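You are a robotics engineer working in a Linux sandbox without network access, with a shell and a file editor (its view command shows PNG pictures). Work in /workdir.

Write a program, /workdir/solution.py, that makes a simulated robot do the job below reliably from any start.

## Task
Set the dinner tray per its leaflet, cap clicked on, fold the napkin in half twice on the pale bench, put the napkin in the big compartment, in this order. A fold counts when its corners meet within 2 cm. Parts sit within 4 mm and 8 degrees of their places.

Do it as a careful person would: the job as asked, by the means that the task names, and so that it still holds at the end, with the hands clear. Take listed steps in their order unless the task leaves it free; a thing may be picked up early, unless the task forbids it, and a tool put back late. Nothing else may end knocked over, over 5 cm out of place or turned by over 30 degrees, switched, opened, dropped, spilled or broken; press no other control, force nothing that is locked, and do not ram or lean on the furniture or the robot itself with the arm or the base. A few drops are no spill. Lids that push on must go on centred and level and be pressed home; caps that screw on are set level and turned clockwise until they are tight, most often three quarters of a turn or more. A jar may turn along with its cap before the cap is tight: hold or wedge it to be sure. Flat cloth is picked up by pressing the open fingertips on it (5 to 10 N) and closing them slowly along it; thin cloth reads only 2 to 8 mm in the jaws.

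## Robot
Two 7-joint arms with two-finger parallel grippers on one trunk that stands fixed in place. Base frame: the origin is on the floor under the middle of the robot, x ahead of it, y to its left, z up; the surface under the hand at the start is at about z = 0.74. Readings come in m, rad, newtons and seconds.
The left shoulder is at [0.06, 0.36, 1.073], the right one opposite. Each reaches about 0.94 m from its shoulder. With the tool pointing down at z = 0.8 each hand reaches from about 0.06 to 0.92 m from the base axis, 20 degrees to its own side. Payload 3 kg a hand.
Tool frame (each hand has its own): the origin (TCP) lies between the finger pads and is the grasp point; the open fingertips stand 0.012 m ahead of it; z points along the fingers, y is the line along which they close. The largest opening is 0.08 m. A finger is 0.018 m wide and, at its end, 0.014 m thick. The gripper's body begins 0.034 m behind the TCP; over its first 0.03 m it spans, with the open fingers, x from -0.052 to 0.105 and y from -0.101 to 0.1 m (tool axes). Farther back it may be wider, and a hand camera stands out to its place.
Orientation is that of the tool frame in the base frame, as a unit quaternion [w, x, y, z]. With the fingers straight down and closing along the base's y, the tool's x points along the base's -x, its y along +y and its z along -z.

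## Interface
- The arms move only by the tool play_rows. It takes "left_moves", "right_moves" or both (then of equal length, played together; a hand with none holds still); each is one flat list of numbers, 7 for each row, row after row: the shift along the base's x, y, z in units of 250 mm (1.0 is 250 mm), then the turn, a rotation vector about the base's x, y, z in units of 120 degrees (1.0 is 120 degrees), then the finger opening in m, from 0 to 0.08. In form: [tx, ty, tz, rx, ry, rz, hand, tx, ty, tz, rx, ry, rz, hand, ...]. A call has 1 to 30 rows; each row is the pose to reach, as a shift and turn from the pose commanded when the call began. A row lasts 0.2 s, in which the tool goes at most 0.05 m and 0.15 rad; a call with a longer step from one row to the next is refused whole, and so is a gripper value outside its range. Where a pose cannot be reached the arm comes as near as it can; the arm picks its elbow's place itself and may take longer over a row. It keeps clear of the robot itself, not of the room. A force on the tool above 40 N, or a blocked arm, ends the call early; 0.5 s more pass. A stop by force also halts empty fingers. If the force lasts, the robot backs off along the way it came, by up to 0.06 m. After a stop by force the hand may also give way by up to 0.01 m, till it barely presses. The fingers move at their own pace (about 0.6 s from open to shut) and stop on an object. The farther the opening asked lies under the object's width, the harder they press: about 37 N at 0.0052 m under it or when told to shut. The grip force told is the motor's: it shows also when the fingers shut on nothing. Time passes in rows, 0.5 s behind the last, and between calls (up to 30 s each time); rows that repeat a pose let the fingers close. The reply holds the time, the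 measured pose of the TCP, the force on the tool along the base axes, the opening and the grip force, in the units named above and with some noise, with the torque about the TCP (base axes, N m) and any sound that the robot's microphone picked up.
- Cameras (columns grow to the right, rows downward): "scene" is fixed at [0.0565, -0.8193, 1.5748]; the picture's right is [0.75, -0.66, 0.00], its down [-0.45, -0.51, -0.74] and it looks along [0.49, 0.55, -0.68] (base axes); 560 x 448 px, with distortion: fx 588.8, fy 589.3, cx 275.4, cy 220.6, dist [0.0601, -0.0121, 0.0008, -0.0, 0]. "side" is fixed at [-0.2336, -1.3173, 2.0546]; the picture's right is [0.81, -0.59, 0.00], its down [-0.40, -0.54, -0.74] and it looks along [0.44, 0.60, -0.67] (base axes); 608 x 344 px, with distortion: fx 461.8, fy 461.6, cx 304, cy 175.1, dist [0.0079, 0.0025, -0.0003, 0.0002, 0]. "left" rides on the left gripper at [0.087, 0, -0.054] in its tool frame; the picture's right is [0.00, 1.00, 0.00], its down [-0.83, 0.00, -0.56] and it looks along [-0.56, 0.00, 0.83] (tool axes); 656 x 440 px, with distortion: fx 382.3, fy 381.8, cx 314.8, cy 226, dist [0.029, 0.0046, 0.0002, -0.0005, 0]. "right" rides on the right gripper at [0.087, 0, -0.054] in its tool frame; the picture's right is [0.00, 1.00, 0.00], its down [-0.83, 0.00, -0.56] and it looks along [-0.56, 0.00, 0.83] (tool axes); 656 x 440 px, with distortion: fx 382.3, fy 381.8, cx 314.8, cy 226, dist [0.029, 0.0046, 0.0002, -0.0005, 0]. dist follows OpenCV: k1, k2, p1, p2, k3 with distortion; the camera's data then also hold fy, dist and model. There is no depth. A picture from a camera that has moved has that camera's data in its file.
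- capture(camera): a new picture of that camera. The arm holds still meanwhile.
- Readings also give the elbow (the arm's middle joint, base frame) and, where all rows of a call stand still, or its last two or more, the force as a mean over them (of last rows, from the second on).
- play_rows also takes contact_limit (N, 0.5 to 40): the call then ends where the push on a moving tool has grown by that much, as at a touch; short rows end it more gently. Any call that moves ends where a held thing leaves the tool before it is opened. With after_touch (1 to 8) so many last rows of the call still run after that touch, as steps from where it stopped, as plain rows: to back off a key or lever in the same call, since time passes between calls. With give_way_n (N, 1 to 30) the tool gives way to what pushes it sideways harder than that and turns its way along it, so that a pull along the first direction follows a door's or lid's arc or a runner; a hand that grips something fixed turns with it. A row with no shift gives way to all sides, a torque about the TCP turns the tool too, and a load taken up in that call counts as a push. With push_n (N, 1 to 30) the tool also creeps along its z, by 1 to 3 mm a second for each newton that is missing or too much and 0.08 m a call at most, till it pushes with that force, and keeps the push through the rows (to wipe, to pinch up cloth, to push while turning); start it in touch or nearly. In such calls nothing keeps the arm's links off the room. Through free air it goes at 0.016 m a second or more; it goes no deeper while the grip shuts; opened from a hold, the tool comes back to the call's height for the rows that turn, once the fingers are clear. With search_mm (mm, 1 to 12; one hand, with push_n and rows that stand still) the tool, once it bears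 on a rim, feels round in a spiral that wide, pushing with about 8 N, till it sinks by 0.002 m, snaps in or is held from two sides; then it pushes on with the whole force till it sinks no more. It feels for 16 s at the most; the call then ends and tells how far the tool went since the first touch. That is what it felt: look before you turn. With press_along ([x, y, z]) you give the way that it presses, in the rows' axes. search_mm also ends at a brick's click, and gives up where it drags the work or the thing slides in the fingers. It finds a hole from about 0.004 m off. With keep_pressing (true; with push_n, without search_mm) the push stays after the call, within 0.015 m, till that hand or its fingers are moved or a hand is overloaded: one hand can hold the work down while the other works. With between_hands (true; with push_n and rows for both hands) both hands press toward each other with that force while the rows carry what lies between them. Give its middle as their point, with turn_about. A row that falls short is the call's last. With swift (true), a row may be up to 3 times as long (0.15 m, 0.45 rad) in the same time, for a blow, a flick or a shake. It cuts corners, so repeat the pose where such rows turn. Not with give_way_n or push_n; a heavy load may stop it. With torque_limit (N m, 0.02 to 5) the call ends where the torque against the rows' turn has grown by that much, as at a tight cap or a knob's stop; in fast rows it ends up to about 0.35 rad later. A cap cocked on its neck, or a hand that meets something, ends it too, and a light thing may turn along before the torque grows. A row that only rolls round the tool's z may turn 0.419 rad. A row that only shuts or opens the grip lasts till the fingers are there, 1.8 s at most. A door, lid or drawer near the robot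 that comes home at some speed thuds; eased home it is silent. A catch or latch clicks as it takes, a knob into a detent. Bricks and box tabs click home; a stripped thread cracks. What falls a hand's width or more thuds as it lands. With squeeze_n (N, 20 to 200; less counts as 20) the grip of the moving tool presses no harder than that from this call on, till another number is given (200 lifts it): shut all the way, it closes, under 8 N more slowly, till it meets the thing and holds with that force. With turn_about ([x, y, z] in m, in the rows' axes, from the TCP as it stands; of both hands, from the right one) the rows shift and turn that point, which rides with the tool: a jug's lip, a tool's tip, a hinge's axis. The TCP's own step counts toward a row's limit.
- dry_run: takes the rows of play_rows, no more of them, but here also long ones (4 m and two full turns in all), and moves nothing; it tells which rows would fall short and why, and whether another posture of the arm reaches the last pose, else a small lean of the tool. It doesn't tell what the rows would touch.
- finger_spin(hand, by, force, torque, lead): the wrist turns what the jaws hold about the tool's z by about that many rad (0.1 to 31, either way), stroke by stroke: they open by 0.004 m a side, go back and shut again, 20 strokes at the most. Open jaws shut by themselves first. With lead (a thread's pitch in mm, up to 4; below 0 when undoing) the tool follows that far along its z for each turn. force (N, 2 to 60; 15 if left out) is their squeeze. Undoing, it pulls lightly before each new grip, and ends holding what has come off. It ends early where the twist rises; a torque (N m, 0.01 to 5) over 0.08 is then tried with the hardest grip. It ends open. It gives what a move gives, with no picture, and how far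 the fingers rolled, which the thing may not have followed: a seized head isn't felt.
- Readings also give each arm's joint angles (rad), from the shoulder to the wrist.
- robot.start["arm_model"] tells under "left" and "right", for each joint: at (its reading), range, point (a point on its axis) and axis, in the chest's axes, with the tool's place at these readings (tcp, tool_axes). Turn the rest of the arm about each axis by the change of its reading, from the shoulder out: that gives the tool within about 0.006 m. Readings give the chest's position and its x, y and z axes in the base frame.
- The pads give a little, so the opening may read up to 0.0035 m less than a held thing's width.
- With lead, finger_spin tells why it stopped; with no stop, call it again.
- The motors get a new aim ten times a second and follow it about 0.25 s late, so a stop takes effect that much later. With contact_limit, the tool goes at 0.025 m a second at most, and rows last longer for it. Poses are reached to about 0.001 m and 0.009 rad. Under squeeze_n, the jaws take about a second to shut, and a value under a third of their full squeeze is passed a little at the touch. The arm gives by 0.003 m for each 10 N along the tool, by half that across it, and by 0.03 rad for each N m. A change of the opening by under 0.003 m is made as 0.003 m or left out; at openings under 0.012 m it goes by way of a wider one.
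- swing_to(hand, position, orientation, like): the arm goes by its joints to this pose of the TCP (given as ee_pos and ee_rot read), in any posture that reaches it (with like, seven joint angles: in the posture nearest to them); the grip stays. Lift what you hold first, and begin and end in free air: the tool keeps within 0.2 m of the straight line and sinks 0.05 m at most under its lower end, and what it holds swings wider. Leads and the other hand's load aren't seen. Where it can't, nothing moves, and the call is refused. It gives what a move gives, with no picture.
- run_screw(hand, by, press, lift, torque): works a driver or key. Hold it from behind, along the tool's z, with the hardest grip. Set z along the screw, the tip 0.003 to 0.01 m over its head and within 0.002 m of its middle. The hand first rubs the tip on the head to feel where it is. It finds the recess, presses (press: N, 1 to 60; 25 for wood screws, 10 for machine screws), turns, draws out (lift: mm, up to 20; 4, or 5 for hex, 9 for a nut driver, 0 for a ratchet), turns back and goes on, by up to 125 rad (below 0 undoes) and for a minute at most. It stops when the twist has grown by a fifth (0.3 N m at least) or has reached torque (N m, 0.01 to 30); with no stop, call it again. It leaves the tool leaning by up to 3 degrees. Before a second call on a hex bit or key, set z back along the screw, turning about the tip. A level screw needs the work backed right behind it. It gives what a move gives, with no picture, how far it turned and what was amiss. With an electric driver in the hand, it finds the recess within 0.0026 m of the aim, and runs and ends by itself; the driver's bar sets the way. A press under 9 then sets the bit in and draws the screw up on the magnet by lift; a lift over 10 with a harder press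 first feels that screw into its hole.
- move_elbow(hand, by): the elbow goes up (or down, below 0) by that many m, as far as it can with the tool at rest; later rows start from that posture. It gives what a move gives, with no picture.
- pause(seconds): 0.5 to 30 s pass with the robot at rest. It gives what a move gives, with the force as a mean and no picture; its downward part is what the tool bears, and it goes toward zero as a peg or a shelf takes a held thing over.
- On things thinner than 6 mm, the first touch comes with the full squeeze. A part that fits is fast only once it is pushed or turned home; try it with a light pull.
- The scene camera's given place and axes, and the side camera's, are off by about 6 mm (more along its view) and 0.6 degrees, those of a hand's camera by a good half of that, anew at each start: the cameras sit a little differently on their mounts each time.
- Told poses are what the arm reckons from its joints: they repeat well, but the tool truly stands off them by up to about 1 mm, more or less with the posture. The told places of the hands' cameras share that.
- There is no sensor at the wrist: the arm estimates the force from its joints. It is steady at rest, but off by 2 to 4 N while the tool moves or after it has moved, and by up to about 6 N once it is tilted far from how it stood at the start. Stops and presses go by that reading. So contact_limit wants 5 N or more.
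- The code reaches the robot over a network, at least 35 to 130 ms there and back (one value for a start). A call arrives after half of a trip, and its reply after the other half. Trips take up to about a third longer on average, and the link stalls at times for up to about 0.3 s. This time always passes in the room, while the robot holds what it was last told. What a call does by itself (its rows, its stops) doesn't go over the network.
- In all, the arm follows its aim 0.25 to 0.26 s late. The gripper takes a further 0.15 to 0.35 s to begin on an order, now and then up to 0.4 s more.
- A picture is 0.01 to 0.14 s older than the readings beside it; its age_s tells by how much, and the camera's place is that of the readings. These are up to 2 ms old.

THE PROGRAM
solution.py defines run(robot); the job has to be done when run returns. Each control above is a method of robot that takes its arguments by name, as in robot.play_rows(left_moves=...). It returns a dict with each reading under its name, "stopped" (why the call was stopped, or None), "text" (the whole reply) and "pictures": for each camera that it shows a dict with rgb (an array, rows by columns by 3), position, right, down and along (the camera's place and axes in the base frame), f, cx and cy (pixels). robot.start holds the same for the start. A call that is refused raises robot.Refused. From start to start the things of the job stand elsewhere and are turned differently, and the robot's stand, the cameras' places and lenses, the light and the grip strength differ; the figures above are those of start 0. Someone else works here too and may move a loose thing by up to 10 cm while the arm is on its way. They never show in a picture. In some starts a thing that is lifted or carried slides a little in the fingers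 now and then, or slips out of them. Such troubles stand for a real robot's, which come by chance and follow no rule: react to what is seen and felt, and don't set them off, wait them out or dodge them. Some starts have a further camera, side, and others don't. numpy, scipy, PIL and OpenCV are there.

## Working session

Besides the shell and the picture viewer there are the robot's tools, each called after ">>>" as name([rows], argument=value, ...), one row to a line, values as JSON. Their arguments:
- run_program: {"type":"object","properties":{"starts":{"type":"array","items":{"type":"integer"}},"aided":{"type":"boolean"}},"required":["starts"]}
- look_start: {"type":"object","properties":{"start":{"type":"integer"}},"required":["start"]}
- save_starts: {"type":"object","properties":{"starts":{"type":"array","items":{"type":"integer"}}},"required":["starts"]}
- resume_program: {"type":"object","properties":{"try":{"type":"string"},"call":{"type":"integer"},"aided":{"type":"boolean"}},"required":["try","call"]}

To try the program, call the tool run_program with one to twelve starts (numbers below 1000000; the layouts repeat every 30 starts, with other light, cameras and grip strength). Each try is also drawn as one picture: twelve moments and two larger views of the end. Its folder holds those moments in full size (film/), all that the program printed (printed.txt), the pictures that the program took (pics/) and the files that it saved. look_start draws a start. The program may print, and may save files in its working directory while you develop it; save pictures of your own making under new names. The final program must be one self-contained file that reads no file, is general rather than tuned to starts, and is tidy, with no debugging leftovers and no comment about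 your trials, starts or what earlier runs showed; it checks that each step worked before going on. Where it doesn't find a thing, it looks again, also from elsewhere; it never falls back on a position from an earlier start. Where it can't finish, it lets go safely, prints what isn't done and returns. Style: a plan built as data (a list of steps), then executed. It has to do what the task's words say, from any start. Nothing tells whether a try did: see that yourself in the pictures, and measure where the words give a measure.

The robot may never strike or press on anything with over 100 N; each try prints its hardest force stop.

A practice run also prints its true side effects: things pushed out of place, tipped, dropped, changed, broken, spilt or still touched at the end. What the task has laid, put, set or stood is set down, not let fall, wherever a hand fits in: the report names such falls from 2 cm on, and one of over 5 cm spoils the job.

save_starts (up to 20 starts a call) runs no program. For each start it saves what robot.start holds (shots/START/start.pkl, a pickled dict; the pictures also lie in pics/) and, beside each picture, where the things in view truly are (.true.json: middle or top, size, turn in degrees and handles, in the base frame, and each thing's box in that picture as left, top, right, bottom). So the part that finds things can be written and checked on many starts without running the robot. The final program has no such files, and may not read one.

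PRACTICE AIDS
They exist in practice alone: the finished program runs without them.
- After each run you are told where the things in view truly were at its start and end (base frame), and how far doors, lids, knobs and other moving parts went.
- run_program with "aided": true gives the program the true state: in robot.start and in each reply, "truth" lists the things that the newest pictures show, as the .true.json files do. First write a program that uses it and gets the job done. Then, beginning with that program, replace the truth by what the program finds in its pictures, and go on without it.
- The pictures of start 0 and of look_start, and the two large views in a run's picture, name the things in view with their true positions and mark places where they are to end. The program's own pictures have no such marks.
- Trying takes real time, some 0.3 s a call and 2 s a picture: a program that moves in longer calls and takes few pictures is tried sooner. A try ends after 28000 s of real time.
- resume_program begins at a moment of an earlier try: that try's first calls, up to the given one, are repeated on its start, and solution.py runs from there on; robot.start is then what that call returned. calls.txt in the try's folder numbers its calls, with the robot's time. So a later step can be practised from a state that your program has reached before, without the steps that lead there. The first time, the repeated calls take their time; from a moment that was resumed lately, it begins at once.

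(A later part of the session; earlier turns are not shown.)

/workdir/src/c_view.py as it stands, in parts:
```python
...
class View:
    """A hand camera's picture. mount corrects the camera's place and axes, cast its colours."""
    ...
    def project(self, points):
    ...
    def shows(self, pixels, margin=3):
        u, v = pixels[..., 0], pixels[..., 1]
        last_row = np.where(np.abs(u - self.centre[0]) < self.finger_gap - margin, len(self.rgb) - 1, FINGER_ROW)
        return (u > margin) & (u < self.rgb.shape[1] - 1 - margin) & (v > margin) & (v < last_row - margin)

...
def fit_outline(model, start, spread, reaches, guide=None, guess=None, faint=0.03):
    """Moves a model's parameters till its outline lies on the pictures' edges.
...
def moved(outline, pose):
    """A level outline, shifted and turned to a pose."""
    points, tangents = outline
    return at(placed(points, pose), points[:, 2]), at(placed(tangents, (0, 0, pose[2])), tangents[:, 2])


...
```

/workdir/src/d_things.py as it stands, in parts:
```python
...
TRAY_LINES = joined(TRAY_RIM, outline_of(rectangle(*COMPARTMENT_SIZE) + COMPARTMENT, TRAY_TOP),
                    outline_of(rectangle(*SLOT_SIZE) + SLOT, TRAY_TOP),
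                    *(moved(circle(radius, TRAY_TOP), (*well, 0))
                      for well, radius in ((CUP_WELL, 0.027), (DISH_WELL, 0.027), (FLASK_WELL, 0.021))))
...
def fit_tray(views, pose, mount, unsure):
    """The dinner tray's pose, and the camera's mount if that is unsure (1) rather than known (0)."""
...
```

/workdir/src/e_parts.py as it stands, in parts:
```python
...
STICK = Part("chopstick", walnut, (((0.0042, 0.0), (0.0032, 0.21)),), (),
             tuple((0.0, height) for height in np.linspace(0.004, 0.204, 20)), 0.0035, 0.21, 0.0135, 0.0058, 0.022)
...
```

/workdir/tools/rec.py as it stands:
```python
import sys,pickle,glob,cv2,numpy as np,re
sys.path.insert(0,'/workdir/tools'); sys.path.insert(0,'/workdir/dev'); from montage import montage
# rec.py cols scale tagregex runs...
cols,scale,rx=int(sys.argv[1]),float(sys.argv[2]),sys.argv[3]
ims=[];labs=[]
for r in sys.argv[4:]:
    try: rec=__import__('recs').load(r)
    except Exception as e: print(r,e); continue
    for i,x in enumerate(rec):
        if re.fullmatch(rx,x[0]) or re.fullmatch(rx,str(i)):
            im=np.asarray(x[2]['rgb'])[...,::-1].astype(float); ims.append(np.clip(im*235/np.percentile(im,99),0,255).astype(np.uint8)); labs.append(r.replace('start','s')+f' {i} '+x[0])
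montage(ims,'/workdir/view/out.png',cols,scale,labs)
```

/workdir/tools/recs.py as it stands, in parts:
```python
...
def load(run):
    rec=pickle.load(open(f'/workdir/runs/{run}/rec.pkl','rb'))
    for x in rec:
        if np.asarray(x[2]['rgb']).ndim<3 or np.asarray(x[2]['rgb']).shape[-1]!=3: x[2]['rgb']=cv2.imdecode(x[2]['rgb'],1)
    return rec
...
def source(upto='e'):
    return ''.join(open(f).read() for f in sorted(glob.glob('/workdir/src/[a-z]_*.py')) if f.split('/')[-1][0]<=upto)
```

```bash
cd /workdir
python3 tools/rec.py 3 0.6 'survey_mid' 071_start{12,20,47,6,9,10}; grep -h -i -o "sound[^|]*" runs/071_start9/log.txt | sort | uniq -c | head; grep -h "T cap\|T touch" runs/071_start{9,10,12}/log.txt | cut -c1-120; grep -B3 "T cap" runs/071_start9/log.txt | cut -c1-300; sed -n 1,40p dev/dbg.py
```

```text
T touch stopped in row 5 (right hand): [-0.4  0.1 -0.7]
T touch stopped in row 5 (right hand): [0.2 0.1 0.5]
T touch stopped in row 5 (right hand): [-0.1 -0.3 -1.6]
T touch stopped in row 5 (right hand): [ 0.  -0.4 -0.8]
T touch stopped in row 5 (right hand): [0.5 0.8 0.4]
T cap [ 1.5 -0.7 -5.6] True
T touch None [-0.2 -0.9 -0.1]
T touch None [-0.6  0.3  0.7]
T touch stopped in row 5 (right hand): [ 0.2 -0.1 -0.5]
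T touch stopped in row 5 (right hand): [ 0.5 -0.1  0.4]
T touch stopped in row 5 (right hand): [ 0.3  0.2 -1.6]
T touch stopped in row 5 (right hand): [1.  0.3 0.1]
T touch stopped in row 5 (right hand): [ 0.4  0.1 -0.8]
T cap [ 1.5 -0.7 -2.6] False
T touch None [ 0.6 -0.1  0. ]
T touch None [0.4 0.2 0.1]
T touch stopped in row 5 (right hand): [ 0.9 -0.5 -0.5]
T touch stopped in row 5 (right hand): [0.1 0.  0.8]
T touch stopped in row 5 (right hand): [ 0.1 -0.4 -0.8]
T touch stopped in row 5 (right hand): [ 0.5 -0.7 -0.5]
T touch stopped in row 5 (right hand): [-0.3 -0.3 -0.2]
T cap [ 0.6 -1.6 -7.9] True
T touch None [ 0.4 -0.3 -0.3]
T touch None [0.1 0.1 0.3]
  #107 play_rows {'contact_limit': 6} rt=3.7 t=165.4 | r[5] [0.4285, -0.5992, 0.8214] F[-0.2, -0.8, 0.7] o=0.0292 g=25.4 || stopped in row 5 (right hand): touch
T touch stopped in row 5 (right hand): [0.5 0.8 0.4]
  #108 play_rows {'push_n': 25} rt=5.8 t=167.5 | r[8] [0.4295, -0.6007, 0.8154] F[-3.8, 0.8, 22.6] o=0.0294 g=25.3 || heard: snap
T cap [ 1.5 -0.7 -5.6] True
import sys,time,json,os,pickle
sys.path.insert(0,'/workdir/dev'); sys.path.insert(0,'/workdir/tools')
import numpy as np, cv2
from base import *
np.set_printoptions(precision=4,suppress=True,linewidth=200)
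class Spy:
    """logs calls"""
    def __init__(s,robot,verbose=True):
        s._r=robot; s.start=robot.start; s.Refused=robot.Refused; s.n=0; s.truth=robot.start.get('truth'); s.verbose=verbose; s.t0=time.time(); s.last=robot.start
    def __getattr__(s,name):
        f=getattr(s._r,name)
        def g(**k):
            t=time.time()
            try: r=f(**k)
            except s.Refused as e:
                print('  REFUSED',name,e); raise
            s.n+=1
            if r.get('truth'): s.truth=r['truth']
            if 'left_ee_pos' in r: s.last=r
            if name=='capture': s.pic=r
            if s.verbose:
                opts={a:b for a,b in k.items() if not a.endswith('_moves')}
                msg=f"  #{s.n} {name} {opts} rt={time.time()-t:.1f}"
                if 'left_ee_pos' in r and name!='capture':
                    msg+=f" t={r['time']}"
                    for h in HANDS:
                        if h+'_moves' in k or name!='play_rows':
                            msg+=f" | {h[0]}[{len(k.get(h+'_moves',[]))//7}] {r[h+'_ee_pos']} F{r[h+'_contact_force']} o={r[h+'_opening']} g={r[h+'_grasp_force']}"
                    extra=[l for l in r['text'].split('\n') if not l.startswith(('time','left_','right_','chest','left joints','right joints'))]
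                    if extra: msg+=' || '+' / '.join(extra).replace('the force on the tool changed by as much as was asked; the commanded pose now lies on the row\'s line, as far along as the tool got','touch').replace('out of reach, approached as far as the arm can','SHORT')
                elif name=='dry_run': msg+=r['text'].replace('\n',' / ')
                print(msg,flush=True)
            return r
        return g
    def thing(s,name):
        for t in s.truth or []:
            if t['name']==name: return t
def topview(v,x0,x1,y0,y1,z,res=0.001):
    X,Y=np.meshgrid(np.arange(x1,x0,-res),np.arange(y1,y0,-res),indexing='ij')
    uv=v.project(np.stack([X,Y,0*X+z],-1)).astype(np.float32)
```

View /workdir/view/out.png

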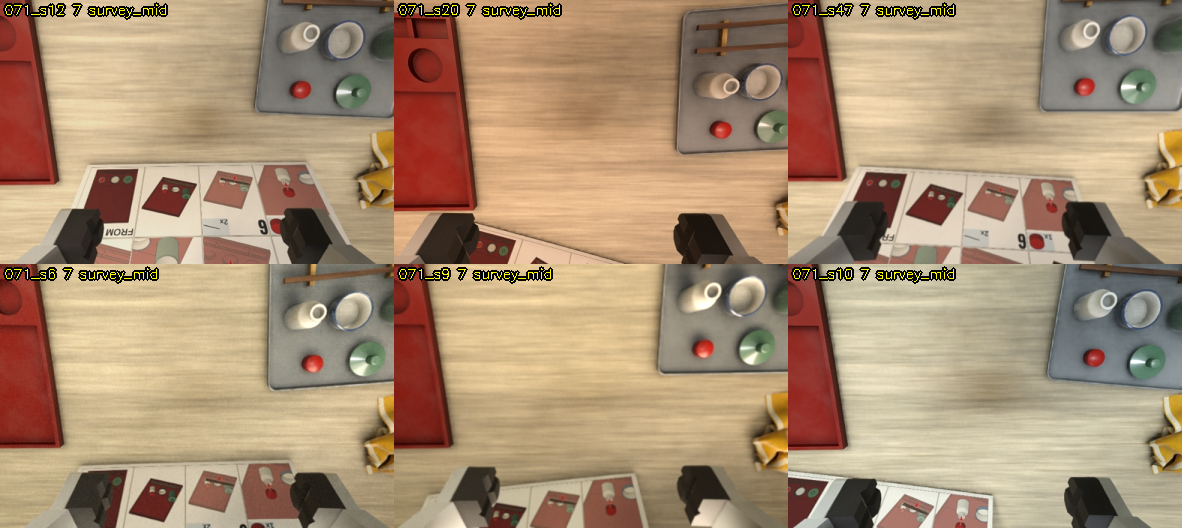

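```bash
cd /workdir; for r in runs/071* runs/070*; do echo -n "$r: "; grep -h "heard" $r/log.txt | sed 's/ rt=.*||/ /; s/stopped in row//; s/play_rows//' | cut -c1-110 | tr '\n' ';'; echo; done; cat dev/pipe.py
```

```text
runs/071_start10:   #101  {'contact_limit': 6}  heard: snap /  5 (right hand): touch;
runs/071_start12:   #104  {'push_n': 25}  heard: snap;
runs/071_start20: 
runs/071_start23:   #108  {'push_n': 25}  heard: snap;
runs/071_start41:   #108  {'push_n': 25}  heard: snap;
runs/071_start47:   #108  {'push_n': 25}  heard: snap;
runs/071_start56:   #104  {'push_n': 25}  heard: snap;
runs/071_start6:   #118  {'contact_limit': 6}  heard: snap /  5 (right hand): touch;
runs/071_start63: 
runs/071_start9:   #108  {'push_n': 25}  heard: snap;
runs/070_start5:   #103  {'contact_limit': 6}  heard: snap /  5 (right hand): touch;
from ce import *
class P(W):
    rec=[]
    def cap(s,c,tag='',keep=True):
        C=super().cap(c,tag); r=s.robot.last
        if keep and c in HANDS: s.rec.append((tag,c,s.robot.pic['pictures'][c],s.robot.truth,{k:v for k,v in r.items() if k.startswith(('left','right'))}))
        return C
    def save(s): pickle.dump(s.rec,open('rec.pkl','wb'))
def limits(L):
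    t=[t for t in L.robot.start['truth'] if 'dinner tray leaflet' in t['name']]
    t=L.robot.thing('dinner tray leaflet') or (t[0] if t else None)
    if t is None: return 0.71
    a=D(t['yaw']); u=heading(a); n=np.array([-u[1],u[0]]); n*=np.sign(n[0]); c=np.array(t['centre'][:2])-0.0965*n
    return min(c[0]+u[0]*s for s in (-0.21,0.21))
def spreadP(L,xl,y,dx):
    A=L.A
    A.follow({'left':[look_pose([0.66+dx,0.24+dx],0.32,D(-45),D(25))+(0.08,)],'right':[([0.5,-0.15,0.95],down(D(45)),0.04)]})
    C=L.cap('left','heap')
    A.move('left',[0.55,0.55,1.05],down(D(-45)))
    c1=C[1,:2]+0.014
    L.grab({'right':(c1,down(D(45)))},0.04)
    end=c1+(0.035,-0.145)
    A.follow({'right':[(A.pos('right')+[0,0,0.012],),(at(end,0.775),),(at(end,0.76),)]},speed=0.12)
    L.unpinch(['right'],0.04)
    A.follow({'right':[([0.5,-0.15,0.95],)],'left':[look_pose([0.65+dx,0.19+dx],0.38,D(-45),D(25))+(0.08,)]})
    C=L.cap('left','drawn')
    def spot(i,j,sg):
        u=unit(C[j,:2]-C[i,:2]); n=sg*np.array([-u[1],u[0]])
        return C[i,:2]+0.014*(u+n),down(math.atan2(*(u+n)[::-1]))
    L.grab({'left':spot(0,1,1),'right':spot(1,0,-1)},0.04)
    mid=(T(A,'left')+T(A,'right'))/2; d=T(A,'left')-T(A,'right'); a0=math.atan2(d[1],d[0]); w0=np.linalg.norm(d); print('w0',w0)
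    Q=lambda x,y,z,a=D(90),w=0.268,yl=-45,yr=45: duo([x+dx,y,z],a,w,yl,yr)
    x0=min(0.63,xl-dx-0.05)
    L.go(Q(mid[0]-dx,mid[1],0.79,a0,w0),Q(mid[0]-dx,mid[1],0.91,a0),Q(0.56,0.12,1.07,(a0+D(90))/2),Q(0.5,-0.05,1.07),Q(0.5,y,1.07),Q(x0,y,1.06),speed=0.15)
    L.held()
    L.go(Q(x0,y,1.025),Q(0.50,y,0.90),Q(0.43,y,0.825,yr=0),Q(0.375,y,0.80,yr=0),Q(0.365,y,0.765,yr=0),Q(0.35,y,0.747,yr=5),speed=0.1)
    L.go(*[{h:v+(g,) for h,v in Q(0.35-g/5,y,0.747,yr=5).items()} for g in (0.014,0.022,0.03,0.04,0.04)],Q(0.345,y,0.775,yr=0),Q(0.37,y,0.81,yr=0),Q(0.42,y,0.88,yr=0),speed=0.1)
    return L.top('laid',(0.49+dx,y),0.39)
def fold1P(L,C,xm,y0,op=0.045,side=0.014,push=14,bias=0.003):
    A=L.A
    far=np.argsort(-C[:,0])[:2]; near=[3-i for i in far]
    pf=C[far,:2].mean(0); pn=C[near,:2].mean(0); e=unit(pf-pn); a=math.atan2(-e[1],-e[0])%(2*math.pi); u=np.array([-e[1],e[0]])
    pf=pf-side*e+bias*u; pn=pn+(side+0.004)*e+bias*u; m=(pf+pn)/2; w=np.linalg.norm(pf-pn); print('w1',w,pn,pf)
    Q=lambda x,y,z,a=D(180),w=w: duo([x,y,z],a,w,-90,-90)
    L.go({'left':tp([0.42,0.05,0.92],down(0))+(op,),'right':tp([0.58,-0.3,0.92],down(0))+(op,)},Q(*m,0.82,a),Q(*m,0.765,a))
    L.go(Q(*m,0.746,a),speed=0.06); shut(L,HANDS,op,push,0.008)
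    w2=min(w+0.006,0.292)
    L.go(Q(*m,0.80,a),Q(m[0],m[1]+0.04,0.915,a,w2),speed=0.1)
    h=0.16-op/2; S=lambda t,z: Q(xm,y0-t,z,w=w2)
    L.go(S(0,0.74+h+0.03),speed=0.1); L.held()
    L.go(S(0.005,0.74+h+0.005),S(h+0.015,0.765),S(h+0.03,0.75),speed=0.08)
    L.go({k:(None,None,0.025) for k in HANDS},S(h+0.03+op/2,0.755),S(h+0.03+op/2,0.85),speed=0.08)
    return L.top('fold1',(xm+0.01,y0-0.1),0.38)
def fold2P(L,C,x0,y,ahead=0.02,op=0.05,zr=0.751,ll=0,lr=-15):
    A=L.A
    far,free=scoopE2(L,C)
    d=T(A,'left')-T(A,'right'); a=math.atan2(d[1],d[0]); w=np.linalg.norm(d[:2]); m=(T(A,'left')+T(A,'right'))/2
    Q=lambda x,y,z,a=D(90),pl=-14,pr=-14: duo([x,y,z],a,w,-90,90,pl,pr)
    L.go(Q(*m[:2],0.77,a,ll,lr),Q(0.52,y,0.88),Q(0.51,y,1.05),Q(x0,y,1.05),speed=0.12)
    L.held(); L.cap('right','hang2r'); C=L.cap('left','hang2')
    L.go(Q(x0,y,1.025),Q(x0-0.05,y,0.995),Q(x0-0.19,y,0.895),Q(x0-0.135,y,0.89),Q(x0-0.105,y,0.862),speed=0.1)
    L.cap('right','before2r'); C=L.cap('left','before2'); rel(L,C,'left',far)
    off=C[far,1].mean()-T(A,'left')[1]
    goal=lambda C: C[free,:2].mean(0)+[-ahead,-off-w/2]
    t=goal(C)
    L.go(Q(t[0]-0.06,t[1],0.855),Q(t[0]-0.022,t[1],0.805),speed=0.08); L.cap('right','mid2r'); C=L.cap('left','mid2')
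    t=goal(C)
    L.go(Q(t[0]-0.004,t[1],0.77),speed=0.08); L.cap('right','low2r'); C=L.cap('left','low2')
    t=goal(C)
    L.go(Q(*t,zr),speed=0.06)
    L.cap('left','down2'); print('tips',T(A,'left'),T(A,'right'))
    unscoop2(L,{h:(1,0) for h in HANDS},op,zr,1)
    L.cap('left','open2'); L.cap('right','open2r')
    L.go({'left':tp([0.45,0.15,1.0],down(D(-90)))})
    A.move('right',*look_pose((x0-0.09,y),0.28,D(0)),0.08)
    return L.cap('right','fold2')
def transferP(L,C,dx,bite=0.06,tilt=(0.8,2.2),zc=0.785,zr=0.7555):
    A=L.A; h='right'; O=L.O; op=bite+0.012
    p,q=sorted(O[np.argsort(O[:,1])[:2],:2],key=lambda p:p[0]); u=unit(q-p); n=np.array([u[1],-u[0]]); a=math.atan2(u[1],u[0])
    e=q; n=unit(n+u); a+=D(45); print('w3',e,np.linalg.norm(e-[0.06,-0.36]),O[:,:2].tolist())
    A.move(h,at(e-0.03*n,0.84),down(a),op)
    scoop(L,{h:(e,n,a,0)},op,bite,12,tilt)
    A.follow({h:[tp(at(T(A,h),zc),down(a))]},speed=0.05); C=L.cap(h,'up4')
    d=np.array([dx,dx,0])
    path=[tp(at(p,zc)+d,down(D(yw))) for p,yw in zip(((0.585,-0.34),(0.57,-0.48),(0.565,-0.515)),[25,0,10])]+[tp(at((0.612,-0.565),0.775)+d,down(D(45))),tp(at((0.612,-0.565),zr)+d,down(D(45)))]
    A.follow({h:path},speed=0.08); L.cap(h,'dragged')
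    unscoop2(L,{h:unit([1,-1])},0.05,zr)
    A.move(h,*look_pose((0.576+dx,-0.525+dx),0.3,D(90)),0.08)
    return L.cap(h,'end')
```

```bash
cd /workdir; cat > /tmp/pre.py <<'E'
import sys,pickle,time; sys.path.insert(0,'/workdir/tools'); import recs
exec(recs.source())
M=pickle.load(open('/workdir/dev/mounts.pkl','rb'))
np.set_printoptions(precision=1,suppress=True,linewidth=200)
for run in ['071_start6','071_start9','071_start23','071_start47']:
    r=recs.load(run); out=[]
    V=[View(x[2],cast=r[0][4]['cast']) for x in r[:7]]; p0=fit_tray(V,np.r_[.521,-.525,0],M[run],0)[0]
    for i,x in enumerate(r):
        if not x[0].startswith(('preplace','end')): continue
        v=View(x[2],M[run],x[4]['cast'],0)
        t=[t for t in x[3] if t['name']=='big compartment']
        if not t: continue
        d=np.array(t[0]['top'][:2])-(.576,-.525)
        p,s=fit_outline(lambda p:[(v,*moved(TRAY_LINES,p))],p0,(.004,.004,1),(12,6,3))
        q,s2=fit_outline(lambda p:[(v,*moved(TRAY_LINES,p))],p0+(.03,.04,0),(.004,.004,1),(12,6,3))
        n=v.shows(v.project(moved(TRAY_LINES,p)[0])).mean()
        out.append(f"{x[0][-5:]} {(p[:2]-p0[:2]-d)*1000} {s/min(1,2*n):.2f}/{s2/min(1,2*n):.2f}")
    print(run[4:],' | '.join(out))
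E
python3 /tmp/pre.py
```

```text
start6 a cup [-0.6 -0.2] 0.74/0.15 |  dish [0. 0.] nan/nan |  dish [-0.6 -0.3] 0.45/0.10 | p lid [-0.5  0.5] 0.58/0.21 | flask [0.  0.3] 0.70/0.09 | k cap [-0.1  0.1] 0.67/0.12 | stick [-0.1 -0.9] 0.59/0.31 | stick [0. 0.] nan/nan | end [ 0.8 -0.4] 0.73/0.27
start9 a cup [-0.3  0.4] 0.69/0.16 |  dish [-0.7 -0.3] 0.56/0.13 | p lid [-0.  -0.3] 0.54/0.18 | flask [-0.8  0.5] 0.61/0.08 | k cap [-0.3  0.4] 0.58/0.09 | stick [-0.4 -0.3] 0.49/0.22 | stick [ 0.4 -0.3] 0.32/0.20 | end [ 0.7 -0.3] 0.68/0.22
start23 a cup [-0.9  0.4] 0.68/0.14 |  dish [-0.5  0. ] 0.54/0.12 | p lid [ 0.  -0.1] 0.56/0.13 | flask [0.1 0.2] 0.61/0.05 | k cap [0.1 0.1] 0.67/0.06 | stick [-0.1 -0. ] 0.48/0.22 | stick [-4.1 -3.5] 0.10/0.27 | end [-0.1 -0.2] 0.77/0.21
start47 a cup [-0.3 -1.1] 0.67/0.14 |  dish [-0.2  0.4] 0.36/0.12 | p lid [-0.2 -0.8] 0.53/0.11 | flask [0.8 0.2] 0.55/0.04 | k cap [0.5 0.4] 0.61/0.06 | stick [ 0.5 -0.3] 0.48/0.12 | stick [ 1.3 -1. ] 0.41/0.22 | end [ 0.7 -0.8] 0.66/0.22<string>:372: RuntimeWarning: invalid value encountered in divide
/tmp/pre.py:17: RuntimeWarning: invalid value encountered in scalar divide
  out.append(f"{x[0][-5:]} {(p[:2]-p0[:2]-d)*1000} {s/min(1,2*n):.2f}/{s2/min(1,2*n):.2f}")
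```

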